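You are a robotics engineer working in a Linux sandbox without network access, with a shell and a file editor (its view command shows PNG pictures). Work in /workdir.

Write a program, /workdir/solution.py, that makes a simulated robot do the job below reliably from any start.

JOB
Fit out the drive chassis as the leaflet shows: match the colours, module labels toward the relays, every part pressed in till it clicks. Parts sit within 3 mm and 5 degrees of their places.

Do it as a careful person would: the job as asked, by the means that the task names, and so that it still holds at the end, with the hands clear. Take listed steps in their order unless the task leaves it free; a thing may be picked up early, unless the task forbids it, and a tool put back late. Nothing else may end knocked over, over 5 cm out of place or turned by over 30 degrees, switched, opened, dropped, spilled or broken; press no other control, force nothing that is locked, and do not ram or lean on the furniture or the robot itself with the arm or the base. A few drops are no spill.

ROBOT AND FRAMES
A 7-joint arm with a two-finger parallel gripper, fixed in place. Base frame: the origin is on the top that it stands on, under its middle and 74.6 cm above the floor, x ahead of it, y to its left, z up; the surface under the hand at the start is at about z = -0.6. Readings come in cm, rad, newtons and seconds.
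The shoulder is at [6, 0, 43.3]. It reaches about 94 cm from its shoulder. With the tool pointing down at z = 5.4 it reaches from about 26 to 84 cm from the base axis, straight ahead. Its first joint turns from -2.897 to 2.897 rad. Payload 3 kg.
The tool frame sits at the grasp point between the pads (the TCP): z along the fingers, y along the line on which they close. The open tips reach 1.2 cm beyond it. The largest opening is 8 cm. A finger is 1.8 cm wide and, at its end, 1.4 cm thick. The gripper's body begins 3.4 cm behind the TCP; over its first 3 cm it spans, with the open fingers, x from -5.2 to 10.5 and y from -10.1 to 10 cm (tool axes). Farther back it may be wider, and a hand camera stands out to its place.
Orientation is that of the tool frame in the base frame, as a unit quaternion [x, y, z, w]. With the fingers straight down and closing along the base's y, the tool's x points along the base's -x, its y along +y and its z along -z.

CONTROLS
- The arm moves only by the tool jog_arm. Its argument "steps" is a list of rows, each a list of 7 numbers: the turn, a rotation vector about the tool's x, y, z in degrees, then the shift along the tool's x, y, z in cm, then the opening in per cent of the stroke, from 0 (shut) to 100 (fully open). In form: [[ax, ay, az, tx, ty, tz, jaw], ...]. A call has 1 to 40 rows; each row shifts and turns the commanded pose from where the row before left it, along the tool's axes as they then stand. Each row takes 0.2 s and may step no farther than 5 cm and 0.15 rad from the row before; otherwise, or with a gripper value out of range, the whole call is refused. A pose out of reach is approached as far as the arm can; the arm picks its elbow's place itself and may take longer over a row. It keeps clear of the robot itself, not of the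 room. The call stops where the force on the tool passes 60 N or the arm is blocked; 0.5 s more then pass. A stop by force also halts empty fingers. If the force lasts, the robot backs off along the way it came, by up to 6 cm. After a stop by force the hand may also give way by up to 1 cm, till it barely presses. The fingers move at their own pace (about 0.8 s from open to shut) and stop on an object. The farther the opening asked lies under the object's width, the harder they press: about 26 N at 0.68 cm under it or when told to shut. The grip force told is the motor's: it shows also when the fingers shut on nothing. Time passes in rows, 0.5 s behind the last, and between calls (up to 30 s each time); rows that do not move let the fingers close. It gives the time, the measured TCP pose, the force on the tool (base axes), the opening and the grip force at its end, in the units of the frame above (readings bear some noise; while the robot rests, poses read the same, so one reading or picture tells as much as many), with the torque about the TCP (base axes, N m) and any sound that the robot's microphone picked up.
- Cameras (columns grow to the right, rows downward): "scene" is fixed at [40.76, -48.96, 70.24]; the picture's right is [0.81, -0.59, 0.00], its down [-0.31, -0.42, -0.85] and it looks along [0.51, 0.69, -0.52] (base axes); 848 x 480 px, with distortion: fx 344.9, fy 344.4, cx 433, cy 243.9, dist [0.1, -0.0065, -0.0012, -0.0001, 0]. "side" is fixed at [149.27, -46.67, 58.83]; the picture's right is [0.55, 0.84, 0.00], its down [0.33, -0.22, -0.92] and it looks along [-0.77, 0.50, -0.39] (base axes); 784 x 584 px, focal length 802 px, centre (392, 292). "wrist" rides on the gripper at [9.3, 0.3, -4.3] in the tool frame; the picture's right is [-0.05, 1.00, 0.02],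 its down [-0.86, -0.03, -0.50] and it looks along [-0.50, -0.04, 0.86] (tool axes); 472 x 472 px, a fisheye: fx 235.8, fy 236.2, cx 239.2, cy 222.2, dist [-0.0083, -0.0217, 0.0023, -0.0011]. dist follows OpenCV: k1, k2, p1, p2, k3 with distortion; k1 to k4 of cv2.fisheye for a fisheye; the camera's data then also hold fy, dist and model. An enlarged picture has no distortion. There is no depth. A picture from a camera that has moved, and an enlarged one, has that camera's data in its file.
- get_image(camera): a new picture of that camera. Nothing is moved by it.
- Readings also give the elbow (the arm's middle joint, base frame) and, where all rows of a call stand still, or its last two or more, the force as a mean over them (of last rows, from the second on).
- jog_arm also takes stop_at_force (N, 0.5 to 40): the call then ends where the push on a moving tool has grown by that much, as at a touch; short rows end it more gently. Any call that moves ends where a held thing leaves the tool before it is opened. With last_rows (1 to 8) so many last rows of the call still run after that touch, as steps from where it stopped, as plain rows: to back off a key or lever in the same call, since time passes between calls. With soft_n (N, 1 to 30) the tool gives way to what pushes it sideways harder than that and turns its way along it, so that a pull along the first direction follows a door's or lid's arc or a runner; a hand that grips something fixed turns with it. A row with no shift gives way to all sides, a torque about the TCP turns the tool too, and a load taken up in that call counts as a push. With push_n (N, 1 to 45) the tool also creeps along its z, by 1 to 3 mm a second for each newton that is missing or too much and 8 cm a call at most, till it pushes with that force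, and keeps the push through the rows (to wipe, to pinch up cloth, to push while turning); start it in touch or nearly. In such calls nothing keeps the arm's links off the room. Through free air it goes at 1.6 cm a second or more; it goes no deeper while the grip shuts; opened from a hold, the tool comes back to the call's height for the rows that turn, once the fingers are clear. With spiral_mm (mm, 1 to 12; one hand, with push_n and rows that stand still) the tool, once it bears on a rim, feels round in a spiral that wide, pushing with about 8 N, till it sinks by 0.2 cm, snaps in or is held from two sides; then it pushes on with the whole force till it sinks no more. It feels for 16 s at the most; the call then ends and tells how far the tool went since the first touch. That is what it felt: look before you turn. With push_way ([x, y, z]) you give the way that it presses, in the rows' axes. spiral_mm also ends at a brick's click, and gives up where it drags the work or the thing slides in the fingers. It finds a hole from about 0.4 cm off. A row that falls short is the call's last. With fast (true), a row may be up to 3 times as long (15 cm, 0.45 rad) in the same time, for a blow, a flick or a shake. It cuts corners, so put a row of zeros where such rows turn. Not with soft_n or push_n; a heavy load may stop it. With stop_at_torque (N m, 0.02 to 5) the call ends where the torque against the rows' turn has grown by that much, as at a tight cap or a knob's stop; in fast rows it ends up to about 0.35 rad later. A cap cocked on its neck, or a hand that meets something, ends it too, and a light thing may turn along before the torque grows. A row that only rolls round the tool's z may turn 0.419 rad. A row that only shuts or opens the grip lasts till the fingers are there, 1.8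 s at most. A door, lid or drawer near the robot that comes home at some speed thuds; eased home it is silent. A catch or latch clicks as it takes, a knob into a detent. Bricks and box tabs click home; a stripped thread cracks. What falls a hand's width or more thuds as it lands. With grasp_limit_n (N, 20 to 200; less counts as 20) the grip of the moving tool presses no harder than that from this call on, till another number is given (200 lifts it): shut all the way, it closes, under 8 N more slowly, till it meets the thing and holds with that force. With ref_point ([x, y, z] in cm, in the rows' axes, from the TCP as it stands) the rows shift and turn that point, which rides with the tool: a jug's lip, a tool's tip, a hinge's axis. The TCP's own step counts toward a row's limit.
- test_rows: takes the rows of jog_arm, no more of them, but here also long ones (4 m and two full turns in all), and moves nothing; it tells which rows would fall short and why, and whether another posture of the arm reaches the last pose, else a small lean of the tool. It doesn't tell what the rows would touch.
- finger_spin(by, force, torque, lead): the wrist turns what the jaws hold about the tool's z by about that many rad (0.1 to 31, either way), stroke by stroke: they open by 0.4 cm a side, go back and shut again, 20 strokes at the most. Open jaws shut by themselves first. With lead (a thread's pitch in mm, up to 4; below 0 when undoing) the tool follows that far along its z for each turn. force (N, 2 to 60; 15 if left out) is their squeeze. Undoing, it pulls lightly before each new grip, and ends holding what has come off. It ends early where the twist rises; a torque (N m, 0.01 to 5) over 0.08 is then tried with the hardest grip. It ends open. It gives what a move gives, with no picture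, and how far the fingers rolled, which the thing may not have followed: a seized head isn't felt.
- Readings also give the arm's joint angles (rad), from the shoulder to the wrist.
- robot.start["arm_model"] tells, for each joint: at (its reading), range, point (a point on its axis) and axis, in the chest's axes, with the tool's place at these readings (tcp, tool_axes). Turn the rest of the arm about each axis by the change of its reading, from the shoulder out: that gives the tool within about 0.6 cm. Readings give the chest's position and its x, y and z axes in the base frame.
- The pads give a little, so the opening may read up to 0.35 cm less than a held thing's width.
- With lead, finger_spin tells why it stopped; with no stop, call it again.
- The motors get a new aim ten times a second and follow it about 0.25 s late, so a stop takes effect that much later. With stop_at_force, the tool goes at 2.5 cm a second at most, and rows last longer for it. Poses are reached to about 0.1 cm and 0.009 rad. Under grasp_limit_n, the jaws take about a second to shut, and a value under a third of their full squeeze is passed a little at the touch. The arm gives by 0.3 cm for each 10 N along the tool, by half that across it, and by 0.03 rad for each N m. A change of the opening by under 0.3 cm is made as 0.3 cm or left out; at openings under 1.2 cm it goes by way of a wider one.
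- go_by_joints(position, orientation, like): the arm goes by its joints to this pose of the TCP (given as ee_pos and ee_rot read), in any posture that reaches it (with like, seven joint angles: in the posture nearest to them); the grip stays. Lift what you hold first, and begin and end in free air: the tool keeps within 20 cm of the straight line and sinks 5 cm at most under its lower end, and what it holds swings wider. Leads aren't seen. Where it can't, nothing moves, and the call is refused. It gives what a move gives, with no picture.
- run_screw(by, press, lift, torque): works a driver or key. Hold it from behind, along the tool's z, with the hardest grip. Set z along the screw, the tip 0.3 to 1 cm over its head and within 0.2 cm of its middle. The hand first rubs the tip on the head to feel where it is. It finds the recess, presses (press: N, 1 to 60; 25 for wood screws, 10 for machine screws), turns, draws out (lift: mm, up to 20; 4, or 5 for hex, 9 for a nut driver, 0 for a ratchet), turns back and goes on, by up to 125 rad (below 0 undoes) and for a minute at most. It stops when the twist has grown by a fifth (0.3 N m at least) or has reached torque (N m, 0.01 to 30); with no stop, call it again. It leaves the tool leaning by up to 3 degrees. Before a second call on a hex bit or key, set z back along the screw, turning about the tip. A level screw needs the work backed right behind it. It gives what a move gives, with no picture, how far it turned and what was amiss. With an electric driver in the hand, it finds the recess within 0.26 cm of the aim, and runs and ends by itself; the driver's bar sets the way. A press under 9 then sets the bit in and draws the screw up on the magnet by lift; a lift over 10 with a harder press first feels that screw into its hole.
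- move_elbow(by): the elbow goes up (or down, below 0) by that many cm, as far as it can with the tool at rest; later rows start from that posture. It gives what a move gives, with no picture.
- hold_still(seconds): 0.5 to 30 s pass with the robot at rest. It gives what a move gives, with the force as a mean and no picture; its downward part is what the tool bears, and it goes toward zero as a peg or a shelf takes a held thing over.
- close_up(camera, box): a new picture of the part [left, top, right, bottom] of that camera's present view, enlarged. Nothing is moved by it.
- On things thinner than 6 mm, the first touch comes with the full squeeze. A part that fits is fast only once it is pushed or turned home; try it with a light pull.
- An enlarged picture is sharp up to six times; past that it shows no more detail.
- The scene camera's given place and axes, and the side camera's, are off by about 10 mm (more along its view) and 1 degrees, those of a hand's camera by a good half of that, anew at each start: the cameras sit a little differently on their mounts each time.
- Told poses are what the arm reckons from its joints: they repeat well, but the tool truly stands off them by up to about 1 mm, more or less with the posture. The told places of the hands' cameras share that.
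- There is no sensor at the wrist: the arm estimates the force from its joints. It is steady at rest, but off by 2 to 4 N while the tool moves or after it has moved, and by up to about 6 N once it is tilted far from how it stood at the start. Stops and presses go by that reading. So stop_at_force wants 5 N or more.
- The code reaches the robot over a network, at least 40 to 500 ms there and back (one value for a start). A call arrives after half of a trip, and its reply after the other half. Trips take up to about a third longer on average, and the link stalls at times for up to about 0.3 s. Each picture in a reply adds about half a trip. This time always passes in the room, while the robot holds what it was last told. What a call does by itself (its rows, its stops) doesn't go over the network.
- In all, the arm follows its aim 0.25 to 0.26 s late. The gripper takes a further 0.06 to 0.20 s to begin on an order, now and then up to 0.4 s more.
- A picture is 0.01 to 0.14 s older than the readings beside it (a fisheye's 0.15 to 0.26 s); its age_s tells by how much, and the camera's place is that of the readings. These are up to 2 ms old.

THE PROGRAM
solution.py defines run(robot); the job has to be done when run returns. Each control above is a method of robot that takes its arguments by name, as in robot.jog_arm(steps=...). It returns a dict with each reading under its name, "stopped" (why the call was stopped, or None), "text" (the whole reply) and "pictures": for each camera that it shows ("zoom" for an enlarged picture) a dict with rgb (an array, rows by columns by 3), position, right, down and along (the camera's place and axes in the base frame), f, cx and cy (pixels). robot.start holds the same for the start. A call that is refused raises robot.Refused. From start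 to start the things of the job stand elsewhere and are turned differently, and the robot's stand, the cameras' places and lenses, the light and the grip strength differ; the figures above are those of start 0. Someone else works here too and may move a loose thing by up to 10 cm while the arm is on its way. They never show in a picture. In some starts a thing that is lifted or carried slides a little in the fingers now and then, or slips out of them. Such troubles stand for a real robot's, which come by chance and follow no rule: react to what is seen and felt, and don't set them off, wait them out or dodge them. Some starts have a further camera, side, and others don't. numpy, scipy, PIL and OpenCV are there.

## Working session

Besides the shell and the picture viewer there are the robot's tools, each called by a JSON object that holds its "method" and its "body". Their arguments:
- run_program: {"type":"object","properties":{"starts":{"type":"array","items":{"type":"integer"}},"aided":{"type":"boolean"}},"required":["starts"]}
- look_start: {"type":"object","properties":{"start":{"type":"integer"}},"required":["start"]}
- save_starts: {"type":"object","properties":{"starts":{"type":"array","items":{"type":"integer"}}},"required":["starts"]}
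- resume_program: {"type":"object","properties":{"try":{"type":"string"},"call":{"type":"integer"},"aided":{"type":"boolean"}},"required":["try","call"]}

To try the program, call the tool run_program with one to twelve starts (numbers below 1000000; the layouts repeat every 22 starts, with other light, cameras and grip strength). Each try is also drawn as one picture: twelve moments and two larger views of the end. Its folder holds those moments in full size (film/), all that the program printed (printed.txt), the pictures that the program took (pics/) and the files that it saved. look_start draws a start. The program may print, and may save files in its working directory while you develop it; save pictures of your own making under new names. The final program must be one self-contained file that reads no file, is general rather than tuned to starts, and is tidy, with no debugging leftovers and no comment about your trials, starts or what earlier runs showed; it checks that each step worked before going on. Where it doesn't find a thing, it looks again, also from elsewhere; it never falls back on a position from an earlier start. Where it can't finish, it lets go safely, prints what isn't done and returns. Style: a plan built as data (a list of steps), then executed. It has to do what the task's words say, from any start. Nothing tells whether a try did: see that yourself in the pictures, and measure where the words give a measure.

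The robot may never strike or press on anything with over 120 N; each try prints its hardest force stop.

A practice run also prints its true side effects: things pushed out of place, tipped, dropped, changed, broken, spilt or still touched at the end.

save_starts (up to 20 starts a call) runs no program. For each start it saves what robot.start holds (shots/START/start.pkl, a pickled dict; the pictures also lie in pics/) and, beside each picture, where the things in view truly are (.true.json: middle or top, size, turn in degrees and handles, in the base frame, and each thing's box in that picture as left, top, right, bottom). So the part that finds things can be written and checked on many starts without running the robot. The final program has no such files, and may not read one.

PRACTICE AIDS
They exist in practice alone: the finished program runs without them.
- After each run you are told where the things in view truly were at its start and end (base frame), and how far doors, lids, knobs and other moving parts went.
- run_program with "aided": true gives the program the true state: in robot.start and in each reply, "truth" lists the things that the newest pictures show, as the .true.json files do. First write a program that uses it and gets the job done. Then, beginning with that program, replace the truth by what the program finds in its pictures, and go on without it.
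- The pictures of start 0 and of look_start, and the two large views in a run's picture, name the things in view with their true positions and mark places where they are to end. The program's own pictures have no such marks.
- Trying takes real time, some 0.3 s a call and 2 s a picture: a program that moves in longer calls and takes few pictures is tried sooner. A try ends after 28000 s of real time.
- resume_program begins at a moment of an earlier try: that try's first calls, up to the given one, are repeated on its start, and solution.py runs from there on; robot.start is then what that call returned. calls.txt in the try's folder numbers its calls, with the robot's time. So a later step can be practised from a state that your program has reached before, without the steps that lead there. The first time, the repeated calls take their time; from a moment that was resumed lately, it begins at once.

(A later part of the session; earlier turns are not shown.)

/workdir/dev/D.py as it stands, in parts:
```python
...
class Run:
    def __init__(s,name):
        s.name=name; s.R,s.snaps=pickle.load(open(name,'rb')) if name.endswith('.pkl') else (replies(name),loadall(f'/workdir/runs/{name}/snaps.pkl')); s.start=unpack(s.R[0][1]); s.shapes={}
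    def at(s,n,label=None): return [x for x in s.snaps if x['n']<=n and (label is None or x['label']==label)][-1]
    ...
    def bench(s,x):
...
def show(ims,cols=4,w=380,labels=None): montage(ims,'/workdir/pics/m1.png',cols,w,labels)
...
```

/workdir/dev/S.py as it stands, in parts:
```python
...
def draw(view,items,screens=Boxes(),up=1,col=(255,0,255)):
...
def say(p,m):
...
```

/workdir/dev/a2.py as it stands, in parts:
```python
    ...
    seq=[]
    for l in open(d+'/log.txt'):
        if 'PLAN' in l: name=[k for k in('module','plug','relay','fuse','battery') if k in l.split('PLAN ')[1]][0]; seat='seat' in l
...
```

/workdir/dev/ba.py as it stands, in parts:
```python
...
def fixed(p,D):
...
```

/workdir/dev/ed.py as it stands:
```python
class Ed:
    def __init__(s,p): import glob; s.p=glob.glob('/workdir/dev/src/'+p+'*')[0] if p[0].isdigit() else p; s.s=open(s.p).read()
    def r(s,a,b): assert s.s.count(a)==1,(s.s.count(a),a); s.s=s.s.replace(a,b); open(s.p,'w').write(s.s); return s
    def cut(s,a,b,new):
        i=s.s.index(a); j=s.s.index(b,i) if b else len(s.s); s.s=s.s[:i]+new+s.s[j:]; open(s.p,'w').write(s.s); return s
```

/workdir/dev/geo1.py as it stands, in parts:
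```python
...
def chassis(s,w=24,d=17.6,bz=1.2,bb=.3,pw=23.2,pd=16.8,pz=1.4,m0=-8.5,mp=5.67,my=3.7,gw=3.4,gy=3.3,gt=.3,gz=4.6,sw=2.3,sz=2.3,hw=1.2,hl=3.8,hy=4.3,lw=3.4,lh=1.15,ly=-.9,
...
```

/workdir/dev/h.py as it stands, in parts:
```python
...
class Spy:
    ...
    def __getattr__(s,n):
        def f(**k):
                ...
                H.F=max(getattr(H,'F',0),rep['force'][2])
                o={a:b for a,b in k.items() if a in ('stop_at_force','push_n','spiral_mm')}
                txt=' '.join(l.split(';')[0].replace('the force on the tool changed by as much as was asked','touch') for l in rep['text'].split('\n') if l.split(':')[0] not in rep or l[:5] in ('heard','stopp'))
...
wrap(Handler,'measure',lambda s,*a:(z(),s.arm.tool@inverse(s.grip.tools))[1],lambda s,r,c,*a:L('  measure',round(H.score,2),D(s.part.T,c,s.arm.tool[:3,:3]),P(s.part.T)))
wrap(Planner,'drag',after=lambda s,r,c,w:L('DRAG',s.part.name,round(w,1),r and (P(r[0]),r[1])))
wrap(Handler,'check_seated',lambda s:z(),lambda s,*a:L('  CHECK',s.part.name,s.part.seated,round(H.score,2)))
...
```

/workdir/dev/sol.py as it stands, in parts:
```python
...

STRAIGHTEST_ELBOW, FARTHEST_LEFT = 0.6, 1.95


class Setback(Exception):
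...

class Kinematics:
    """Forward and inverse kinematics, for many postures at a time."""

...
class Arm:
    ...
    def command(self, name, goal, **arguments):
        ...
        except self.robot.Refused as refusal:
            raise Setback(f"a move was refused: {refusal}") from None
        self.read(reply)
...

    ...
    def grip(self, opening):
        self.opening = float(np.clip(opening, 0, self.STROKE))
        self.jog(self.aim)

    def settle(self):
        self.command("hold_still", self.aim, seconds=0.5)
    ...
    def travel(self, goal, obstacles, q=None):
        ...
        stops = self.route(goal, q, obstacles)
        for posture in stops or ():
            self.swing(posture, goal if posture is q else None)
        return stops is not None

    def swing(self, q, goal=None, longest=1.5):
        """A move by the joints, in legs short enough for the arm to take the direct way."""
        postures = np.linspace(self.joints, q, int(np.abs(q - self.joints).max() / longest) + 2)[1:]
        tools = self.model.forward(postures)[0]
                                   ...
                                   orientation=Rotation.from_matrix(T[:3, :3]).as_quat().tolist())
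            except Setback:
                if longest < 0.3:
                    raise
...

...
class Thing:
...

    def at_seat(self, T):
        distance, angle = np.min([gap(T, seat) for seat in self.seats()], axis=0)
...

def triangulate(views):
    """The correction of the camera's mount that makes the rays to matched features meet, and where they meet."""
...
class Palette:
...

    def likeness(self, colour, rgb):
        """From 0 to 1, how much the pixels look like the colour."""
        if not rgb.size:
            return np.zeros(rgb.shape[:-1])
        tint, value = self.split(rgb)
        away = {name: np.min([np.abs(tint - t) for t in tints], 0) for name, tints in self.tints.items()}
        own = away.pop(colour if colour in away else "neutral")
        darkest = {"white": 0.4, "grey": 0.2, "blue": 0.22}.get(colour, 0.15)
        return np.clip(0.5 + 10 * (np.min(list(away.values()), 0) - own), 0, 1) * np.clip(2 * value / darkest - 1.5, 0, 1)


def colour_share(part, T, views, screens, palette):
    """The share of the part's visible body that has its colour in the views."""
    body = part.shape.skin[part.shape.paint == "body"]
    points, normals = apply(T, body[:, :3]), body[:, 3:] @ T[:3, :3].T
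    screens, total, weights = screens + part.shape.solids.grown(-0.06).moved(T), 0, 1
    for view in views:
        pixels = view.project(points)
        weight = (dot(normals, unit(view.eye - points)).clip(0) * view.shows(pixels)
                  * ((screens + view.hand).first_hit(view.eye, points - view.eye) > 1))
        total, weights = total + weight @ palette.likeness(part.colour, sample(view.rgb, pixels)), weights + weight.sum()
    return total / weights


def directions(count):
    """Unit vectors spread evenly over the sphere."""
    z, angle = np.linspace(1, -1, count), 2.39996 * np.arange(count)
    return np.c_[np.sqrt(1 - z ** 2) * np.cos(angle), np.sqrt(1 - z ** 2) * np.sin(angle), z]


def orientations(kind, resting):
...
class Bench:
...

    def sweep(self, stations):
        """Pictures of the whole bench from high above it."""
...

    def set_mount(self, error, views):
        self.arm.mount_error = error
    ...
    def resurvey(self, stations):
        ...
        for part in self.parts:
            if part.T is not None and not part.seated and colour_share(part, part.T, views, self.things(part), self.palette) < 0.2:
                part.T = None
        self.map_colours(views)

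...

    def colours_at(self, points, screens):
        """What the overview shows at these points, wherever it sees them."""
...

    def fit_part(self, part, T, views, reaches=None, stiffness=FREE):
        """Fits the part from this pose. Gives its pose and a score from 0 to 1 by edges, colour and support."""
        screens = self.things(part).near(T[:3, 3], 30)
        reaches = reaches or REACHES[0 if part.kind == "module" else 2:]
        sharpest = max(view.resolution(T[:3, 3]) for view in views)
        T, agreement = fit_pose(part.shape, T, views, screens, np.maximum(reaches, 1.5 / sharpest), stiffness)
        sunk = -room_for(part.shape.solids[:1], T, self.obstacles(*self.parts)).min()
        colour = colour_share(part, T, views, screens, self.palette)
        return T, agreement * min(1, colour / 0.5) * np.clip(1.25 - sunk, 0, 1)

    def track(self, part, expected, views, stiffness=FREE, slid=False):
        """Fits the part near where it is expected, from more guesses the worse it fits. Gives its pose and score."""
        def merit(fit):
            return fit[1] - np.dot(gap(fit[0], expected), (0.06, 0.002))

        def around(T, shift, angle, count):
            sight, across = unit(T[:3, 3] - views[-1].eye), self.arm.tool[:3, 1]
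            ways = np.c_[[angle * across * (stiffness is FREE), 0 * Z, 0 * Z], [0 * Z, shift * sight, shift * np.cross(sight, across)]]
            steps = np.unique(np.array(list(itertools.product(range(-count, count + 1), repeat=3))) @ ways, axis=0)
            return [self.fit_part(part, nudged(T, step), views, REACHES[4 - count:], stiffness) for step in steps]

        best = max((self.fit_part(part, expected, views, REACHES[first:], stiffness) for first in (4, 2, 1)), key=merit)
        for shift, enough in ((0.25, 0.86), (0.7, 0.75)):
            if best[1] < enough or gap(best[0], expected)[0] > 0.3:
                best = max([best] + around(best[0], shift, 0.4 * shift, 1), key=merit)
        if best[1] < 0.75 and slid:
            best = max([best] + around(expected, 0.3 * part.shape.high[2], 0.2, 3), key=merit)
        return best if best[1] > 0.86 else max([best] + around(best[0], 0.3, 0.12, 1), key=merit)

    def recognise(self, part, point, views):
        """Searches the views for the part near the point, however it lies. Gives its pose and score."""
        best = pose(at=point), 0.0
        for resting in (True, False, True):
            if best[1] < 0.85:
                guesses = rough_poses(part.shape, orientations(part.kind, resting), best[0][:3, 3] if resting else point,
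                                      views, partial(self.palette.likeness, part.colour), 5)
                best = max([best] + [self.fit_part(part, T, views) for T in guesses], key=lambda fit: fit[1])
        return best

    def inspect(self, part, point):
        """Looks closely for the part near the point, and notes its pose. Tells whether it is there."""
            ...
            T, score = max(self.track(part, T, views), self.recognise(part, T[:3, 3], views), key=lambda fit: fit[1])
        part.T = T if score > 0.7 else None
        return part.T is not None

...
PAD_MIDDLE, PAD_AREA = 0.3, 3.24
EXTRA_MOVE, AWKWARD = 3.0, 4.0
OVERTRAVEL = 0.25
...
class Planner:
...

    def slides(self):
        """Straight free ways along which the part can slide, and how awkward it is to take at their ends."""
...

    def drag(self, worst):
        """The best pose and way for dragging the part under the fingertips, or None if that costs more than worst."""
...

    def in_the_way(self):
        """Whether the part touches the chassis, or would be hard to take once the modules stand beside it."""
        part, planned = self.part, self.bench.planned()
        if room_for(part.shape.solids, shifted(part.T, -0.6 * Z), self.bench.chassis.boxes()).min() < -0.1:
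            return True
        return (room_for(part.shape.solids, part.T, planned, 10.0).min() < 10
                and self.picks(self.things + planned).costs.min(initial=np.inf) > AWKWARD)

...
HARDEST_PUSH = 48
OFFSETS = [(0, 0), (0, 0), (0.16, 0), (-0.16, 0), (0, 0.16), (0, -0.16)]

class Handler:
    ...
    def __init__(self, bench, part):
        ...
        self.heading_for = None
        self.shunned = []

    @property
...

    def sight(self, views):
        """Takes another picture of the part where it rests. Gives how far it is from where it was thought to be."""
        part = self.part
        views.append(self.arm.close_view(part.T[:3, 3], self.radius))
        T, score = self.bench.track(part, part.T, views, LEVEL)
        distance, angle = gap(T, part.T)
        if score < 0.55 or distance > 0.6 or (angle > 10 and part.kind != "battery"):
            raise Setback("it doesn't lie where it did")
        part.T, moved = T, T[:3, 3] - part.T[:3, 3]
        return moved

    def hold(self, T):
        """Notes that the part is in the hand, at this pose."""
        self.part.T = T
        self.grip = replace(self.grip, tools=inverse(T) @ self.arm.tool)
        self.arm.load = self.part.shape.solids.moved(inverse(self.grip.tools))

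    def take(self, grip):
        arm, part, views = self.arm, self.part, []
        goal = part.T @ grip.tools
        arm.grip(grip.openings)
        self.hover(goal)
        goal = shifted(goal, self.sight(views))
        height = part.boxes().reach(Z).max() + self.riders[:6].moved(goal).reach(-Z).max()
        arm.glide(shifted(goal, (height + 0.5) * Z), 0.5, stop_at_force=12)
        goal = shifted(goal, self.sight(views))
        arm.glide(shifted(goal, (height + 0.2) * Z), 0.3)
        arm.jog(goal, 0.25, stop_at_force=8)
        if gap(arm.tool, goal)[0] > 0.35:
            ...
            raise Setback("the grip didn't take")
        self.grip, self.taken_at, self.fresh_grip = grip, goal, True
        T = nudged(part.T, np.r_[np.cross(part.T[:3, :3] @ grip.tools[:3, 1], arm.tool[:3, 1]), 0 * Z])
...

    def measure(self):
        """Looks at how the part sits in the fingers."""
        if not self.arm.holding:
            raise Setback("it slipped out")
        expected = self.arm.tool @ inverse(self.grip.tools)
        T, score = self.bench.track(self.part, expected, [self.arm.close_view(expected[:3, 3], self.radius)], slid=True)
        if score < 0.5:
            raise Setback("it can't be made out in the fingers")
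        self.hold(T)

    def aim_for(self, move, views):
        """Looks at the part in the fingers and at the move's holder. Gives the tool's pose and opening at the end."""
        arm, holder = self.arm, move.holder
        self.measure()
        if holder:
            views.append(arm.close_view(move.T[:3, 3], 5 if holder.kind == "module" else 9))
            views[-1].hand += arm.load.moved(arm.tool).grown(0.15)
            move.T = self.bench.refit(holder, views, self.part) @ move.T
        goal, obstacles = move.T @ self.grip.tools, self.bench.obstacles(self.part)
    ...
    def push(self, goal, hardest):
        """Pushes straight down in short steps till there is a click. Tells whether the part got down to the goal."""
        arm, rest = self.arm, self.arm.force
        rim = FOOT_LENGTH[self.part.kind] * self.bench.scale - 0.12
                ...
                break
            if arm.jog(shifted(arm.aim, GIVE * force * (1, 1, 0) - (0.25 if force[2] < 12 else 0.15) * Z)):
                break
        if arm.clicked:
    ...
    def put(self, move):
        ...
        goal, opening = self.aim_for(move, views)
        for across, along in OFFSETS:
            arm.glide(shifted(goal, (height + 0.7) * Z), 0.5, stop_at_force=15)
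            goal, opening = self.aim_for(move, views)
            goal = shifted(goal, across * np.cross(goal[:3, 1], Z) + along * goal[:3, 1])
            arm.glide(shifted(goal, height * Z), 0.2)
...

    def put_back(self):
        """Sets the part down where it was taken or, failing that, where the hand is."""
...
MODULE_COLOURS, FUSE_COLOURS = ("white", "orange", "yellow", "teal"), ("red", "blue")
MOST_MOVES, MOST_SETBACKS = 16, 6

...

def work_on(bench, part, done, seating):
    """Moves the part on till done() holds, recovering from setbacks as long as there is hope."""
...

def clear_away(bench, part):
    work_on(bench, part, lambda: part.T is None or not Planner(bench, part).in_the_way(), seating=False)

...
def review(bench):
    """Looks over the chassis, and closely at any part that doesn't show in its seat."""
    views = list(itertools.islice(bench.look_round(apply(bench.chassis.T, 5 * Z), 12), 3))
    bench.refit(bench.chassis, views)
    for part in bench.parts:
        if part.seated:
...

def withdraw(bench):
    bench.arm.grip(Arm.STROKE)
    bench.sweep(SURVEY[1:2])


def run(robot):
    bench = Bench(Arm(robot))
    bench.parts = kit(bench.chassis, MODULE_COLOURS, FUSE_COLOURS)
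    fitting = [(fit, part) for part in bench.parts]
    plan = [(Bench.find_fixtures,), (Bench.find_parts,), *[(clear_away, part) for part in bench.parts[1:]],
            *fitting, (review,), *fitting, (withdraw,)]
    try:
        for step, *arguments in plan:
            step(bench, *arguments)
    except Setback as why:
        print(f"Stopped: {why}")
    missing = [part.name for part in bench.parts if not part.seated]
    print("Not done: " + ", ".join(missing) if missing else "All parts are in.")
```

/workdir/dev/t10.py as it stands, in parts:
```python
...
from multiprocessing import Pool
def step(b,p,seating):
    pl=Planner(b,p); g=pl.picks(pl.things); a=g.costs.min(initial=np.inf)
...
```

```bash
cd /workdir/dev && export OMP_NUM_THREADS=1 OPENBLAS_NUM_THREADS=1 && python3 - <<'E'
from ed import Ed
e=Ed('40')
e.r('''class Kinematics:''','''class Refusal(Setback):
    """The robot turned a move down."""


class Kinematics:''')
e.r('raise Setback(f"a move was refused: {refusal}") from None','raise Refusal(f"a move was refused: {refusal}") from None')
e.r("STRAIGHTEST_ELBOW, FARTHEST_LEFT = 0.6, 1.95\n","STRAIGHTEST_ELBOW, FARTHEST_LEFT = 0.6, 1.95\nGRIP_FORCE = 25\n")
e.r('''        self.jog(self.aim)

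    def settle''','''        self.jog(self.aim, grasp_limit_n=GRIP_FORCE)

    def settle''')
e.r('''        for posture in stops or ():
            self.swing(posture, goal if posture is q else None)
        return stops is not None
''','''        try:
            for posture in stops or ():
                self.swing(posture, goal if posture is q else None)
        except Refusal:
            return False
        return stops is not None
''')
e.r('''            except Setback:
                if longest < 0.3:''','''            except Refusal:
                if longest < 0.3:''')

e=Ed('60')
e.cut('''    def likeness(self''','def directions','''    def likeness(self, colour, rgb):
        """From 0 to 1, how much the pixels look like the colour."""
        if not rgb.size:
            return np.zeros(rgb.shape[:-1])
        tint, value = self.split(rgb)
        away = {name: np.min([np.abs(tint - t) for t in tints], 0) for name, tints in self.tints.items()}
        own = away.pop(colour if colour in away else "neutral")
        darkest = {"white": 0.4, "grey": 0.2, "blue": 0.22}.get(colour, 0.15)
        return np.clip(0.5 + 10 * (np.min(list(away.values()), 0) - own), 0, 1) * np.clip(2 * value / darkest - 1.5, 0, 1)

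    def fits(self, colour, rgb, shares):
        """From 0 to 1, how well a surface fits the colour. Where it mirrors the mat or a tray, it tells nothing."""
        mirrored = self.likeness("mat", rgb) + self.likeness("tray", rgb)
        return min(1, shares @ (2 * self.likeness(colour, rgb) + 0.7 * mirrored))


def body_colours(shape, T, views, screens):
    """What the views show on the shape's visible body, and each sample's share of it."""
    body = shape.skin[shape.paint == "body"]
    points, normals = apply(T, body[:, :3]), body[:, 3:] @ T[:3, :3].T
    screens, colours, weights = screens + shape.solids.grown(-0.06).moved(T), [], []
    for view in views:
        pixels = view.project(points)
        colours.append(sample(view.rgb, pixels))
        weights.append(dot(normals, unit(view.eye - points)).clip(0) * view.shows(pixels)
                       * ((screens + view.hand).first_hit(view.eye, points - view.eye) > 1))
    return np.concatenate(colours), np.concatenate(weights) / (np.sum(weights) + 1)


''')

e=Ed('70')
e.r('''            if part.T is not None and not part.seated and colour_share(part, part.T, views, self.things(part), self.palette) < 0.2:
                part.T = None
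''','''            if part.T is not None and not part.seated:
                rgb, shares = body_colours(part.shape, part.T, views, self.things(part))
                if shares @ self.palette.likeness(part.colour, rgb) < 0.15:
                    part.T = None
''')
e.cut("    def fit_part(","    def recognise",'''    def fit_part(self, part, T, views, reaches=None, stiffness=FREE):
        """Fits the part from this pose. Gives its pose and a score from 0 to 1 by edges, colour and support.

        In the shade of the hand that holds it, its colour doesn't count.
        """
        screens = self.things(part).near(T[:3, 3], 30)
        reaches = reaches or REACHES[0 if part.kind == "module" else 2:]
        sharpest = max(view.resolution(T[:3, 3]) for view in views)
        T, score = fit_pose(part.shape, T, views, screens, np.maximum(reaches, 1.5 / sharpest), stiffness)
        if not self.arm.holding:
            score *= self.palette.fits(part.colour, *body_colours(part.shape, T, views, screens))
        sunk = -room_for(part.shape.solids[:1], T, self.obstacles(*self.parts)).min()
        return T, score * np.clip(1.25 - sunk, 0, 1)

    def track(self, part, expected, views, stiffness=FREE):
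        """Fits the part near where it is expected, from more guesses the worse it fits. Gives its pose and score."""
        def merit(fit):
            return fit[1] - np.dot(gap(fit[0], expected), (0.06, 0.002))

        def around(T, shift, angle, count):
            sight, across = unit(T[:3, 3] - views[-1].eye), self.arm.tool[:3, 1]
            ways = np.c_[[angle * across * (stiffness is not LEVEL), 0 * Z, 0 * Z],
                         [0 * Z, shift * sight, shift * np.cross(sight, across)]]
            steps = np.unique(np.array(list(itertools.product(range(-count, count + 1), repeat=3))) @ ways, axis=0)
            return [self.fit_part(part, nudged(T, step), views, REACHES[4 - count:], stiffness) for step in steps]

        best = max((self.fit_part(part, expected, views, REACHES[first:], stiffness) for first in (4, 2, 1)), key=merit)
        for shift, enough in ((0.25, 0.86), (0.7, 0.75)):
            if best[1] < enough or gap(best[0], expected)[0] > 0.3:
                best = max([best] + around(best[0], shift, 0.4 * shift, 1), key=merit)
        if best[1] < 0.75 and self.arm.holding:
            best = max([best] + around(expected, 0.3 * part.shape.high[2], 0.2, 3), key=merit)
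        return best if best[1] > 0.86 else max([best] + around(best[0], 0.3, 0.12, 1), key=merit)

    def right_way_round(self, part, T, views):
        """This pose, or one with the part's body turned end for end if that explains clearly more edges."""
        shape, screens = part.shape, self.things(part).near(T[:3, 3], 30)
        middle = pose(at=shape.skin[shape.paint == "body", 2].mean() * Z)
        best, most = T, evidence(shape, T, views, screens) + 8
        for axis in (X, Y, Z) if part.kind == "module" else (X,):
            turned, score = self.fit_part(part, T @ middle @ pose(turn(np.pi * axis)) @ inverse(middle), views)
            if score > 0.7 and (amount := evidence(shape, turned, views, screens)) > most:
                best, most = turned, amount
        return best

''')
e.r("        part.T = T if score > 0.7 else None\n","        part.T = self.right_way_round(part, T, views) if score > 0.7 else None\n")
E
cat > a4.py <<'E'
from D import *
from multiprocessing import Pool
def one(f):
    r=Run(f); out=[]
    for j,x in enumerate(r.snaps[:-1]):
        if x['label'] not in('sight','inspect'): continue
        nx=r.snaps[j+1]; T=nx['Ts'][x['i']]
        if T is None or x['label']=='inspect' and nx['label']=='inspect' and nx['i']==x['i']: continue
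        b,p,vs=r.bench(x); T,s=b.fit_part(p,T,vs,REACHES[4:],LEVEL if x['label']=='sight' else FREE)
        sc=b.things(p).near(T[:3,3],30); m=pose(at=p.shape.skin[p.shape.paint=='body',2].mean()*Z)
        fl=[b.fit_part(p,T@m@pose(turn(np.pi*a))@inverse(m),vs) for a in ((X,Y,Z) if p.kind=='module' else (X,))]
        e,s2=max((evidence(p.shape,F,vs,sc),q) for F,q in fl)
        out.append((f[-7:-4],x['n'],x['label']+str(len(vs)),p.kind,s,evidence(p.shape,T,vs,sc),s2,e,b.fit_part(p,T,vs[-1:],REACHES[-2:],LEVEL)[1]))
    return out
if __name__=='__main__':
    o=sum(Pool(2).map(one,sorted(glob.glob('sets/*'))),[])
    for k in sorted({q[2:4] for q in o}):
        A=np.array([q[4:] for q in o if q[2:4]==k]); print(*k,len(A),'score',np.percentile(A[:,0],(3,50)).round(2),'lead',np.percentile(A[:,1]-A[:,3],(3,15,50)).round(),'last',np.percentile(A[:,4],(3,50)).round(2))
    for q in o:
        if (q[7]>q[5] and q[6]>.7) or (q[4]>.55 and q[8]<.6 and q[2][0]=='s'): print(*q[:4],np.round(q[4:],2))
E
time python3 a4.py
```

```text
inspect2 battery 15 score [0.84 0.89] lead [28. 30. 34.] last [0.82 0.88]
inspect2 fuse 52 score [0.87 0.92] lead [133. 176. 267.] last [0.79 0.92]
inspect2 module 83 score [0.92 0.97] lead [180. 210. 288.] last [0.9  0.95]
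inspect2 plug 81 score [0.86 0.93] lead [ 39.  69. 163.] last [0.78 0.89]
inspect2 relay 73 score [0.86 0.94] lead [236. 269. 330.] last [0.83 0.93]
inspect3 battery 2 score [0.87 0.87] lead [33. 33. 33.] last [0.84 0.85]
inspect3 fuse 3 score [0.85 0.88] lead [281. 284. 295.] last [0.89 0.95]
inspect3 module 1 score [0.87 0.87] lead [290. 290. 290.] last [0.93 0.93]
inspect3 plug 13 score [0.79 0.86] lead [-71.  98. 252.] last [0.76 0.91]
inspect3 relay 14 score [0.79 0.86] lead [338. 437. 511.] last [0.71 0.89]
sight1 battery 15 score [0.82 0.87] lead [ 4.  6. 15.] last [0.81 0.87]
sight1 fuse 83 score [0.   0.95] lead [-53.  32. 110.] last [0.   0.95]
sight1 module 123 score [0.15 0.97] lead [-4. 71. 95.] last [0.15 0.97]
sight1 plug 177 score [0.01 0.95] lead [-34.  35.  74.] last [0.01 0.95]
sight1 relay 120 score [0.   0.93] lead [-82. -53. 168.] last [0.   0.93]
sight2 battery 15 score [0.83 0.88] lead [ 5.  9. 20.] last [0.85 0.87]
sight2 fuse 66 score [0.8  0.97] lead [145. 176. 221.] last [0.62 0.95]
sight2 module 117 score [0.1  0.97] lead [  0. 127. 176.] last [0.12 0.96]
sight2 plug 163 score [0.61 0.95] lead [-55.  89. 135.] last [0.27 0.92]
sight2 relay 87 score [0.76 0.96] lead [196. 255. 349.] last [0.25 0.95]
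116 1250 sight2 fuse [  0.64  81.97   0.37 -77.92   0.51]
132 211 inspect3 plug [  0.93 146.59   0.91 278.16   0.91]
132 221 sight2 module [  0.78 229.92   0.53  30.22   0.25]
132 731 sight1 plug [  0.76  50.11   0.79 102.1    0.76]
132 733 sight2 plug [  0.66  75.33   0.85 226.03   0.28]
134 191 sight2 module [  0.93 399.96   0.63 110.02   0.59]
134 855 sight2 plug [  0.92 171.25   0.58  58.21   0.47]
135 900 sight2 relay [   0.89  225.1     0.35 -119.11    0.46]
136 602 sight2 plug [  0.76 161.08   0.53  17.8    0.33]
136 959 sight2 relay [  0.88 187.33   0.39 -64.91   0.49]
136 1057 sight2 relay [  0.8  134.54   0.38 -75.98   0.25]
137 986 sight2 relay [  0.82 191.4    0.4  -65.83   0.32]
144 1347 sight2 relay [  0.95 245.04   0.45 -33.97   0.52]
144 1571 sight2 relay [  0.92 236.92   0.41 -60.91   0.25]
146 114 inspect2 plug [  0.95 110.9    0.95 184.72   0.94]
146 466 sight2 plug [  0.92 156.46   0.63  76.23   0.46]
146 673 sight1 plug [ 0.94 47.    0.79 75.7   0.94]
146 675 sight2 plug [  0.97  84.     0.95 152.18   0.92]
147 708 sight2 plug [  0.62  67.29   0.36 -90.64   0.19]
153 100 inspect2 plug [  0.96 142.3    0.95 227.88   0.95]
153 615 sight1 plug [  0.76  49.43   0.93 138.48   0.75]
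153 617 sight2 plug [  0.77  97.3    0.95 279.93   0.76]
153 640 sight1 plug [ 0.7  45.91  0.75 79.84  0.7 ]
153 642 sight2 plug [  0.73  76.51   0.85 218.28   0.93]
153 678 sight1 plug [  0.93  60.14   0.84 115.49   0.92]
153 680 sight2 plug [  0.87 101.63   0.89 247.92   0.86]
real	2m19.259s
user	4m30.128s
sys	0m0.413s
```

```bash
cd /workdir/dev && export OMP_NUM_THREADS=1 OPENBLAS_NUM_THREADS=1 && python3 - <<'E'
from D import *
for s in '116:1250 132:221 134:191 134:855 135:900 136:602 136:959 136:1057 137:986 144:1347 144:1571 146:466 147:708'.split():
    k,n=s.split(':'); r=Run(glob.glob(f'sets/*{k}.pkl')[0]); x=r.at(int(n),'sight'); b,p,vs=r.bench(x); T,_=b.fit_part(p,x['T'],vs,REACHES[4:],LEVEL)
    print(s,[round(evidence(p.shape,T,[v],b.things(p))) for v in vs],end='; ')
E
```

```text
116:1250 [86, -10]; 132:221 [269, -39]; 134:191 [259, 140]; 134:855 [121, 48]; 135:900 [155, 71]; 136:602 [122, 37]; 136:959 [134, 60]; 136:1057 [134, 22]; 137:986 [136, 50]; 144:1347 [162, 66]; 144:1571 [159, 82]; 146:466 [120, 38]; 147:708 [110, -71]; 
```

```bash
cd /workdir/dev && export OMP_NUM_THREADS=1 OPENBLAS_NUM_THREADS=1 && python3 - <<'E'
from D import *
ims=[]
for s in '116:1250 134:191 134:855 136:602 136:1057 144:1571'.split():
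    k,n=s.split(':'); r=Run(glob.glob(f'sets/*{k}.pkl')[0]); x=r.at(int(n),'sight'); b,p,vs=r.bench(x); T,_=b.fit_part(p,x['T'],vs,REACHES[4:],LEVEL)
    rgb,w=body_colours(p.shape,T,vs[-1:],b.things(p)); t,v=b.palette.split(rgb)
    print(s,p.name,round(b.palette.fits(p.colour,rgb,w),2),round(w@v,2),round(abs(w@t),2)); ims.append(draw(vs[-1],[(p.shape,T)]))
show(ims,6,250)
E
```

```text
116:1250 blue fuse 1 0.69 0.72
134:191 white module 0.66 0.44 0.08
134:855 teal plug 0.6 0.3 0.52
136:602 white plug 0.35 0.34 0.03
136:1057 relay K2 0.42 0.15 0.21
144:1571 relay K3 0.25 0.16 0.14
```

View /workdir/pics/m1.png

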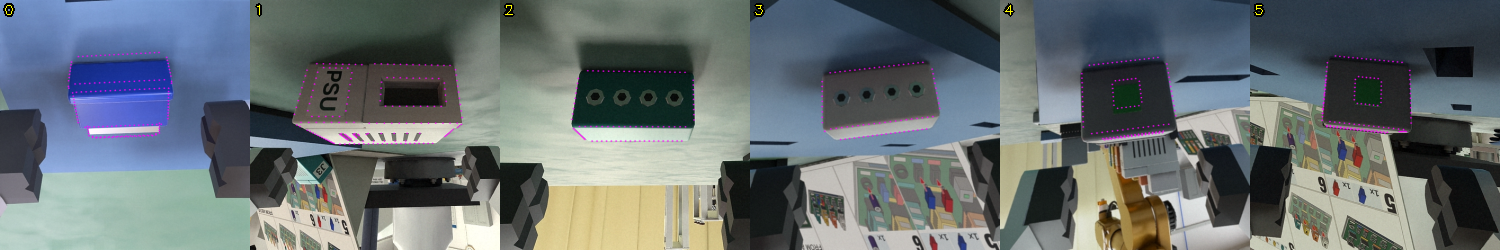

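```bash
cd /workdir/dev && export OMP_NUM_THREADS=1 OPENBLAS_NUM_THREADS=1 && python3 - <<'E'
from ed import Ed
e=Ed('70')
e.r("        In the shade of the hand that holds it, its colour doesn't count.\n","        Colour counts only in a free fit: the others follow a known part, often in the hand's shade.\n")
e.r("        if not self.arm.holding:\n            score *=","        if stiffness is FREE:\n            score *=")

e=Ed('80')
e.r('''    def __init__(self, bench, part, shunned=()):
''','''    def __init__(self, bench, part, shunned=(), without=()):
''')
e.r("sum(overhang, bench.things(part)), slab","sum(overhang, bench.things(part, *without)), slab")
e.r('''    def picks(self, things):
        """The grips with which the part can be taken from where it is, among these things."""
''','''    def picks(self, more=Boxes()):
        """The grips with which the part can be taken from where it is, even with more things about."""
''')
e.r("grips.widths, TAKING, things)","grips.widths, TAKING, self.things + more)")
e.r("self.picks(self.things + planned)","self.picks(planned)")
print(e.s[e.s.index("    def touches"):e.s.index("    def slides")])
E
```

```text
    def touches(self):
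        """Tool poses that put the shut fingertips on top of the part, and their costs."""
        boxes, middle = self.part.boxes(), self.part.T[:3, 3]
        tools, costs = [], []
        for aside in [0 * X] + [0.45 * self.part.shape.high[1] * heading(angle * DEG) for angle in range(0, 360, 60)]:
            depth = boxes.first_hit(middle + aside + 9 * Z, -Z[None])[0]
            for pitch in (0, -20, 20, -40, -55) if depth < 10 else ():
                axes = with_up(-Z, range(0, 360, 15)) @ turn(Y * pitch * DEG)
                lowest = np.c_[-0.9 * np.sign(axes[:, 2, 0].round(3)), np.zeros(len(axes)), np.full(len(axes), 1.2)]
                tools += list(pose(axes, middle + aside + (9 - depth) * Z - dot(axes, lowest[:, None])))
                costs += [abs(pitch) / 25 + 1.5 * aside.any()] * len(axes)
        tools = np.reshape(tools, (-1, 4, 4))
        costs = costs + tightness(tools, np.zeros(len(tools)), self.things + self.table)
        return tools[np.isfinite(costs)], costs[np.isfinite(costs)] + self.strain(tools[np.isfinite(costs)])
```

```bash
cd /workdir/dev && export OMP_NUM_THREADS=1 OPENBLAS_NUM_THREADS=1 && python3 - <<'E'
from ed import Ed
e=Ed('50')
e.cut("    def at_seat(","def triangulate",'''    def at_seat(self, T, proud=0.0):
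        """Whether this pose is that of its seat, or higher by no more than proud."""
        seats = self.seats()
        T = shifted(T, -np.clip(T[2, 3] - seats[0, 2, 3], 0, proud) * Z)
        distance, angle = np.min([gap(T, seat) for seat in seats], axis=0)
        return distance < 0.3 and (angle < 5 or self.kind == "battery" and T[2, 2] > np.cos(5 * DEG))


''')
e=Ed('70')
e.r("        sunk = -room_for(part.shape.solids[:1], T, self.obstacles(*self.parts)).min()\n",
"        fixed = self.obstacles(part, *(other for other in self.parts if not other.seated))\n        sunk = -room_for(part.shape.solids[:1], T, fixed.near(T[:3, 3], 6)).min()\n")
e.r('''    def colours_at(''','''    def look_over_chassis(self):
        """Fits the chassis anew to three pictures of it, and gives them."""
        views = list(itertools.islice(self.look_round(apply(self.chassis.T, 5 * Z), 12), 3))
        if not views:
            raise Setback("the chassis can't be looked at")
        self.refit(self.chassis, views)
        return views

    def colours_at(''')

e=Ed('80')
e.r("EXTRA_MOVE, AWKWARD = 3.0, 4.0","EXTRA_MOVE, AWKWARD, NO_GRIP = 3.0, 4.0, 16.0")
e.r("abs(pitch) / 25 + 1.5 * aside.any()]","abs(pitch) / 25 + 1.5 * aside.any() + 3 * (top - 9 + depth)]")
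e.r("        tools, costs = [], []\n        for aside","        tools, costs, top = [], [], boxes.reach(Z).max() - middle[2]\n        for aside")
e.cut("    def slides(","    def in_the_way",'''    def floors(self, points):
        """The height of what is under each of these points, seen from far above."""
        eye = self.part.T[:3, 3] + 2000 * Z
        return eye[2] + (self.things + self.table).first_hit(eye, points - eye) * (points - eye)[:, 2]

    def rests_on(self, thing):
        return room_for(self.part.shape.solids, shifted(self.part.T, -0.6 * Z), thing.boxes()).min() < -0.1

    def slides(self):
        """Straight ways along which the part can slide, also up onto a tray that it is propped on.

        Gives them, the part's flat poses at their ends, and the room round it there: none where it can't lie flat.
        """
        bench, part, up = self.bench, self.part, self.face_up(self.part.T[2, :3])
        solids, normal = part.shape.solids, part.T[:3, :3] @ up
        flat = nudged(part.T, np.r_[np.cross(normal, Z), (solids.reach(-up).max() - part.T[2, 3]) * Z])
        ways = np.array([np.outer(np.arange(0, 13, 0.5), heading(angle * DEG)) for angle in range(0, 360, 10)])

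        def free_from(T):
            room = room_for(solids, shifted(T, ways + 0.3 * Z), self.things).min(2)
            return np.minimum.accumulate(room, 1) > min(0.2, room[0, 0] - 0.06)

        free = free_from(part.T)
        if abs(up[0]) > 0.9 and normal[2] < 0.98 and any(self.rests_on(tray) for tray in bench.trays):
            uphill = unit(ways) @ unit(normal * (1, 1, 0)) < -0.75
            free |= uphill & free_from(shifted(flat, (bench.table + TRAY_TOP * bench.scale) * Z))
        ways = ways[:, 3::3][free[:, 3::3]]
        floors = np.array([self.floors(part.T[:3, 3] + ways + 0.6 * part.shape.high[1] * side) for side in (X, Y, -X, -Y)])
        ends = shifted(flat, ways + np.outer(floors.max(0), Z))
        return ways, ends, room_for(solids, shifted(ends, 0.3 * Z), self.things).min(1) * (np.ptp(floors, axis=0) < 0.3)

    def awkwardness(self, ends, room):
        """Roughly how hard the part is to take at each of these flat poses."""
        part, places = self.part, ends[:, :3, 3]
        grips = self.grips[(self.grips.costs < AWKWARD) & (self.grips.tools[:, :3, 2] @ self.face_up(part.T[2, :3]) < -0.85)]
        grips = grips[np.argsort(grips.costs)]
        grips = grips[groups_of(np.c_[2 * grips.tools[:, :3, 1], 3 * grips.tools[:, :3, 2]])[0]]
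        tools = (shifted(ends, Z)[:, None] @ grips.tools).reshape(-1, 4, 4)
        taking = tightness(tools, np.tile(np.minimum(grips.widths + 2.4, 9), len(ends)), self.things.grown(0.4))
        taking = taking.reshape(len(ends), len(grips.costs)).min(1, initial=NO_GRIP)
        reach, before = (np.abs(np.linalg.norm((at - self.bench.arm.model.shoulder)[..., :2], axis=-1) - EASY_REACH)
                         for at in (places, part.T[:3, 3]))
        reach[reach > max(24, before - 3)] = np.inf
        return (np.where((room > 0.1) & (reach < 24), taking, NO_GRIP) + 2 * np.exp(-room.clip(0) / 1.5)
                + 3 * np.exp(-self.things.distances(places + 7 * Z).min(0) / 8) + 0.5 * np.maximum(reach - 21, 0))

    def drag(self, worst, former_places=()):
        """The best pose and way for dragging the part under the fingertips, or None if that costs more than worst."""
        (tools, costs), (ways, ends, room), best = self.touches(), self.slides(), None
        tools, costs = tools[np.isfinite(costs)], costs[np.isfinite(costs)]
        at_ends = self.awkwardness(ends, room) + 0.12 * np.linalg.norm(ways, axis=1)
        for place in former_places:
            at_ends += 6 * np.exp(-np.linalg.norm(ends[:, :2, 3] - place[:2], axis=1) / 2)
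        for i in at_ends.argsort()[:40]:
            if at_ends[i] + 0.5 * costs.min(initial=np.inf) < worst:
                steps = np.linspace(0, ways[i], int(np.linalg.norm(ways[i])) + 2)[1:]
                total = costs + np.max([tightness(shifted(tools, step), 0 * costs, self.things) for step in steps], 0)
                total[np.isfinite(total)] += self.strain(shifted(tools[np.isfinite(total)], ways[i]))
                if at_ends[i] + 0.5 * total.min() < worst:
                    worst, best = at_ends[i] + 0.5 * total.min(), (tools[total.argmin()], ways[i])
        return best

    def blocker(self):
        """The nearest loose part without which this one could be taken, at once or after a drag; or None."""
        def distance(other):
            return gap(other.T, self.part.T)[0]

        loose = sorted((other for other in self.bench.parts if other is not self.part and other.T is not None
                        and not other.seated and distance(other) < 16), key=distance)
        for gone in [[other] for other in loose] + [loose] * (len(loose) > 1):
            freed = Planner(self.bench, self.part, without=gone)
            if len(freed.picks().costs) or freed.drag(NO_GRIP):
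                return gone[0]
        return None

''')
e.cut("        part, planned = self.part, self.bench.planned()\n",None,'''        part, planned = self.part, self.bench.planned()
        return self.rests_on(self.bench.chassis) or (room_for(part.shape.solids, part.T, planned, 10.0).min() < 10
                                                     and self.picks(planned).costs.min(initial=np.inf) > AWKWARD)

''')

e=Ed('85')
e.r("OFFSETS = [(0, 0), (0, 0), (0.16, 0), (-0.16, 0), (0, 0.16), (0, -0.16)]","PAD_FIRMNESS = 50\nOFFSETS = [(0, 0, 0), (0, 0, 0), (0.16, 0, 0), (-0.16, 0, 0), (0, 0.16, 0), (0, -0.16, 0), (0, 0, 3), (0, 0, -3)]")
e.r("        self.shunned = []\n","        self.pressed = False\n        self.shunned = []\n        self.former_places = []\n")
e.cut("    def sight(","    def hold(",'''    def sight(self, views):
        """Takes another picture of the part where it rests. Gives how far it is from where it was thought to be."""
        bench, part, expected = self.bench, self.part, self.part.T
        views.append(self.arm.close_view(expected[:3, 3], self.radius))
        T, score = bench.track(part, expected, views, LEVEL)
        if score < 0.55 or evidence(part.shape, T, views[-1:], bench.things(part)) < -5:
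            raise Setback("it doesn't lie where it did")
        part.T = bench.right_way_round(part, T, views)
        distance, angle = gap(part.T, expected)
        upright_cell = part.kind == "battery" and part.T[2, 2] * expected[2, 2] > 0.9
        if distance > 0.6 or angle > 4 and not upright_cell:
            self.heading_for = None
            raise Setback("it has moved")
        return part.T[:3, 3] - expected[:3, 3]

    def approach(self, goal, height):
        """Comes to this height over a pose at the part, looking twice where the part is. Gives the corrected pose."""
        views = []
        self.hover(goal)
        goal = shifted(goal, self.sight(views))
        self.arm.glide(shifted(goal, (height + 0.3) * Z), 0.5, stop_at_force=12)
        goal = shifted(goal, self.sight(views))
        self.arm.glide(shifted(goal, height * Z), 0.3)
        return goal

''')
e.cut("        arm, part, views = self.arm, self.part, []\n        goal = part.T @ grip.tools","        arm.jog(goal, 0.25",'''        arm, part, goal = self.arm, self.part, self.part.T @ grip.tools
        arm.grip(grip.openings)
        goal = self.approach(goal, part.boxes().reach(Z).max() + self.riders[:6].moved(goal).reach(-Z).max() + 0.2)
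''')
e.r("self.grip, self.taken_at, self.fresh_grip = grip, goal, True","self.grip, self.taken_at, self.fresh_grip, self.pressed = grip, goal, True, False")
e.cut("    def measure(","    def aim_for",'''    def measure(self):
        """Looks at how the part sits in the fingers. It counts as having slid only if that fits clearly better."""
        arm, bench, part = self.arm, self.bench, self.part
        if not arm.holding:
            raise Setback("it slipped out")
        expected = arm.tool @ inverse(self.grip.tools)
        views = [arm.close_view(expected[:3, 3], self.radius)]
        T, score = max((bench.fit_part(part, expected, views, REACHES[first:], hinged(0 * Z, PAD_FIRMNESS))
                        for first in (4, 3)), key=lambda fit: fit[1])
        if score < 0.86:
            slid = bench.track(part, expected, views, hinged(arm.tool[:3, 1], PAD_FIRMNESS))
            if slid[1] > score + 0.1:
                T, score = slid
        if score < 0.55:
            raise Setback("it can't be made out in the fingers")
        self.hold(T)

''')
e.r('''        """Pushes straight down in short steps till there is a click. Tells whether the part got down to the goal."""
''','''        """Pushes straight down in short steps till there is a click. Tells whether the tool got down to the goal.

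        The grip stays light while the part may snap forward, so that it can give; it tightens as the goal comes near.
        """
''')
e.r('''            if arm.jog(shifted(arm.aim, GIVE * force * (1, 1, 0) - (0.25 if force[2] < 12 else 0.15) * Z)):
''','''            step = GIVE * force * (1, 1, 0) - (0.25 if force[2] < 12 else 0.15) * Z
            if arm.jog(shifted(arm.aim, step), grasp_limit_n=GRIP_FORCE + int(100 * np.clip(0.3 - height, 0, 1))):
''')
e.r("for across, along in OFFSETS:","for across, along, yaw in OFFSETS:")
e.r("goal = shifted(goal, across * np.cross(goal[:3, 1], Z) + along * goal[:3, 1])","goal = nudged(goal, np.r_[yaw * DEG * Z, across * np.cross(goal[:3, 1], Z) + along * goal[:3, 1]])")
e.cut("    def drag(","    def put_back",'''    def touch(self, tool):
        """Brings the shut fingertips down on the part, at about this pose. Gives the pose at which they bear on it."""
        self.arm.grip(0)
        if self.touch_down(self.approach(tool, 1.5), 0.7) < -0.5:
            raise Setback("it isn't under the fingers")
        return pose(self.arm.aim[:3, :3], self.arm.tool[:3, 3])

    def drag(self, tool, way):
        """Slides the part along this way under the fingertips, for as long as they bear on it."""
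        arm, part, first = self.arm, self.part, self.touch(tool)
        self.former_places.append(part.T[:3, 3])
        for step in np.linspace(0, way, int(np.linalg.norm(way)) + 2):
            sunk = first[2, 3] - arm.tool[2, 3]
            if sunk > 0.8 * part.shape.high[0] or arm.jog(shifted(first, step - (sunk + 0.3) * Z), 0.4, stop_at_force=18):
                break
        part.T = shifted(part.T, 0.9 * (arm.tool - first)[:3, 3])
        self.rise()
        self.bench.find(part)

    def press(self):
        """Presses the part, which stands in the mouth of its seat, home with the fingertips."""
        tools, costs = Planner(self.bench, self.part, self.shunned).touches()
        if np.isfinite(costs).any():
            first = self.touch(tools[costs.argmin()])
            self.arm.clicked = False
            self.push(shifted(first, -0.4 * Z), HARDEST_PUSH)
            self.rise()
        self.pressed = True
        self.check_seated()

    def check_seated(self):
        """Looks whether the part stays in its seat: from where the hand is, and in doubt from other places."""
        part, bench, clicked = self.part, self.bench, self.arm.clicked
        T, score = bench.track(part, part.T, [self.arm.close_view(part.T[:3, 3], self.radius)], LEVEL)
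        if not (clicked and score > 0.6 and part.at_seat(T) and part.at_seat(part.T)):
            bench.look_over_chassis()
            bench.find(part)
        part.seated = (clicked or self.pressed) and part.at_seat(part.T)

    def carry_out(self, move):
        if not self.grip:
            self.take(move.grip)
        self.put(move)
        self.part.T = move.T
        self.rise()
        if move.holder is self.part.holder:
            self.check_seated()

    def advance(self, seating):
        """Makes the part's next move. Tells whether there was one."""
        part = self.part
        if part.T is None:
            self.bench.find(part)
        if seating and not self.grip and not self.pressed and part.at_seat(part.T, proud=0.6):
            self.press()
            return True
        planner = Planner(self.bench, part, self.shunned)
        grips = self.grip[None] if self.grip else planner.picks()
        awkwardness = 0 if self.grip else grips.costs.min(initial=NO_GRIP)
        if drag := awkwardness > AWKWARD and planner.drag(awkwardness, self.former_places):
            self.drag(*drag)
        elif move := planner.choose(grips, seating):
            self.carry_out(move)
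        elif self.grip:
            raise Setback("there is nowhere to put it")
        return bool(drag or move)

    def work_loose(self):
        """Drags the part to a new place, even one where it can't be taken yet. Tells whether there was one."""
        if drag := Planner(self.bench, self.part, self.shunned).drag(np.inf, self.former_places):
            self.drag(*drag)
        return bool(drag)

''')

e=Ed('90')
e.r("MOST_MOVES, MOST_SETBACKS = 16, 6","MOST_MOVES, MOST_SETBACKS = 20, 8")
e.cut("def work_on(","def clear_away",'''def work_on(bench, part, done, seating=False, may_clear=True):
    """Moves the part on till done() holds, recovering from setbacks as long as there is hope."""
    handler, setbacks, upset = Handler(bench, part), 0, False
    for move in itertools.count():
        try:
            if upset:
                handler.recover()
                upset = False
            if not handler.grip and (done() or setbacks > MOST_SETBACKS or move > MOST_MOVES):
                return
            if not (handler.advance(seating) or may_clear and move_neighbour(bench, part) or handler.work_loose()):
                raise Setback("there is no way to take it")
        except Setback as why:
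            print(f"{part.name}: {why}")
            setbacks, upset = setbacks + (4 if part.T is None else 1), True
            if setbacks > MOST_SETBACKS + 3:
                return


def move_neighbour(bench, part):
    """Moves aside a loose part that keeps the hand from this one. Tells whether there was one."""
    if blocker := Planner(bench, part).blocker():
        first = blocker.T
        work_on(bench, blocker, lambda: blocker.T is None or gap(blocker.T, first)[0] > 6, may_clear=False)
        return blocker.T is None or gap(blocker.T, first)[0] > 1
    return False


''')
e.r("not Planner(bench, part).in_the_way(), seating=False)","not Planner(bench, part).in_the_way())")
e.r('''    views = list(itertools.islice(bench.look_round(apply(bench.chassis.T, 5 * Z), 12), 3))
    bench.refit(bench.chassis, views)
''','''    views = bench.look_over_chassis()
''')
e.cut("def withdraw(",None,'''def withdraw(bench):
    """Opens the hand and takes it well above the work."""
    arm = bench.arm
    arm.jog(shifted(arm.aim, 6 * Z))
    arm.grip(Arm.STROKE)
    if not any(bench.go_to_station(*station) for station in SURVEY):
        raise Setback("the hand couldn't be taken away")


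def perform(step, *arguments):
    """Carries out a step of the plan, a second time if need be. Tells whether it went through."""
    for _ in range(2):
        try:
            step(*arguments)
            return True
        except Setback as why:
            print(f"{step.__name__}: {why}")
    return False


def run(robot):
    bench = Bench(Arm(robot))
    bench.parts = kit(bench.chassis, MODULE_COLOURS, FUSE_COLOURS)
    fitting = [(fit, part) for part in bench.parts]
    plan = [(Bench.find_parts,), *[(clear_away, part) for part in bench.parts[1:]],
            *fitting, (review,), *fitting, (withdraw,)]
    for step, *arguments in plan if perform(Bench.find_fixtures, bench) else ():
        perform(step, bench, *arguments)
    missing = [part.name for part in bench.parts if not part.seated]
    print("Not done: " + ", ".join(missing) if missing else "All parts are in.")
''')
e=Ed('70')
e.cut("    def sweep(","    def set_mount",'''    def go_to_station(self, bearing, radius, yaw, pitch):
        """Takes the camera to a place high above the bench. Tells whether it got there."""
        arm, known = self.arm, all(thing.T is not None for thing in self.fixtures)
        obstacles = self.things() + slab(self.table + 10) if known else ROBOT_STAND + slab(29)
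        eye = arm.model.shoulder * (1, 1, 0) + radius * heading(bearing * DEG) + 52 * Z
        return arm.travel(arm.with_camera_at(eye, arm.facing_down(eye, yaw, pitch)), obstacles)

    def sweep(self, stations):
        """Pictures of the whole bench from these stations."""
        arm, views = self.arm, []
        for station in stations:
            foot, way = arm.model.shoulder * (1, 1, 0), heading(station[0] * DEG)
            if self.go_to_station(*station):
                arm.settle()
                views += [arm.wide_view(), arm.close_view(foot + 40 * way, 20), arm.close_view(foot + 70 * way, 25)]
        return views

''')
e=Ed('/workdir/dev/h.py')
e.r("after=lambda s,r,c,w:L('DRAG'","after=lambda s,r,c,w,*a:L('DRAG'")
e.r("if a in ('stop_at_force','push_n','spiral_mm')","if a in ('stop_at_force',)")
e=Ed('/workdir/dev/t10.py')
e.cut("def step(","def one",'''def step(b,p,seating,clear=True):
    pl=Planner(b,p); g=pl.picks(); a=g.costs.min(initial=NO_GRIP)
    d=pl.drag(a) if a>AWKWARD else None
    m=None if d else pl.choose(g,seating)
    if m: s=say(p,m); p.T=m.T; p.seated=m.holder is p.holder; return s+' '
    o=pl.blocker() if clear and not d else None
    if o: return f'[{o.name} {step(b,o,False,False)}]'
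    w='DRAG' if d else 'LOOSE'
    d=d or pl.drag(np.inf)
    if not d: return 'NONE '
    ways,ends,room=pl.slides(); i=np.linalg.norm(ways-d[1],axis=1).argmin()
    p.T=ends[i] if room[i]>.1 else shifted(p.T,d[1]); return w+'%.0f '%np.linalg.norm(d[1])
''')
E
cat > a5.py <<'E'
from D import *
import re
from multiprocessing import Pool
def one(f):
    r=Run(f); log=open('/workdir/runs/'+f[5:-4]+'/log.txt').read(); out=[]
    for n,nm,way in re.findall(r"\[(\d+)\] DRAG (.*?) \S+ \(.*array\((.*)\)\)",log)+([('280','white module','')] if '151' in f else []):
        n=int(n)
        if '144' in f and 290<n<480: continue
        for x in [s for s in r.snaps if s['n']==n and s['label']=='plan']:
            b,p,_=r.bench(x)
            if p.name==nm: break
        t=time.time(); pl=Planner(b,p); a=pl.picks().costs.min(initial=NO_GRIP); d=pl.drag(a); s='drag'
        if not d and a<NO_GRIP: s='pick'
        elif not d:
            o=pl.blocker(); s='move '+o.name if o else 'loose'; d=None if o else pl.drag(np.inf)
        same=d and way and np.linalg.norm(d[1]-eval(way))<.1
        out.append(f"{n}:{s}{'=' if same else ' %s %s->%s'%(nm,way.replace(' ',''),d and d[1][:2].round(1))}")
    print(f[-7:-4],*out,flush=True)
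if __name__=='__main__': Pool(2).map(one,sorted(glob.glob('sets/*')),1)
E
time python3 a5.py
```

```text
111
116 252:drag= 578:drag=
117 636:drag= 865:drag= 1046:drag= 1264:drag=
132 926:drag= 1032:drag= 1437:move blue fuse red fuse [1.48,0.26,0.]->None
119 199:loose= 214:drag= 853:drag=
135 679:drag= 872:drag relay K1 [-3.86,4.6,0.]->[-3.   5.2] 1061:drag red fuse [-2.95,-0.52,0.]->[-2.8 -1. ]
134 647:drag orange plug [-5.75,4.82,0.]->[-1.   1.1] 833:drag= 1083:drag=
137 1048:drag= 1116:drag=
140 657:drag= 811:drag=
136 211:drag teal module [1.54,4.23,0.]->[ 4.6 -3.9] 228:loose= 294:drag= 914:drag= 1277:drag=
142 1712:drag= 2345:drag=
146 772:drag= 974:drag=
147 895:drag=
144 223:drag= 241:loose= 258:loose= 273:move relay K1 relay K3 [-1.41,-0.51,0.]->None 288:move relay K1 relay K3 [1.3,0.75,0.]->None 1404:drag= 1509:loose=
151 220:loose= 238:move orange module white module [-2.25,-3.9,0.]->None 789:drag= 280:drag white module ->[-6.5  3.7]
153 191:loose= 209:drag= 1222:drag=
real	0m41.472s
user	1m18.034s
sys	0m1.739s
```

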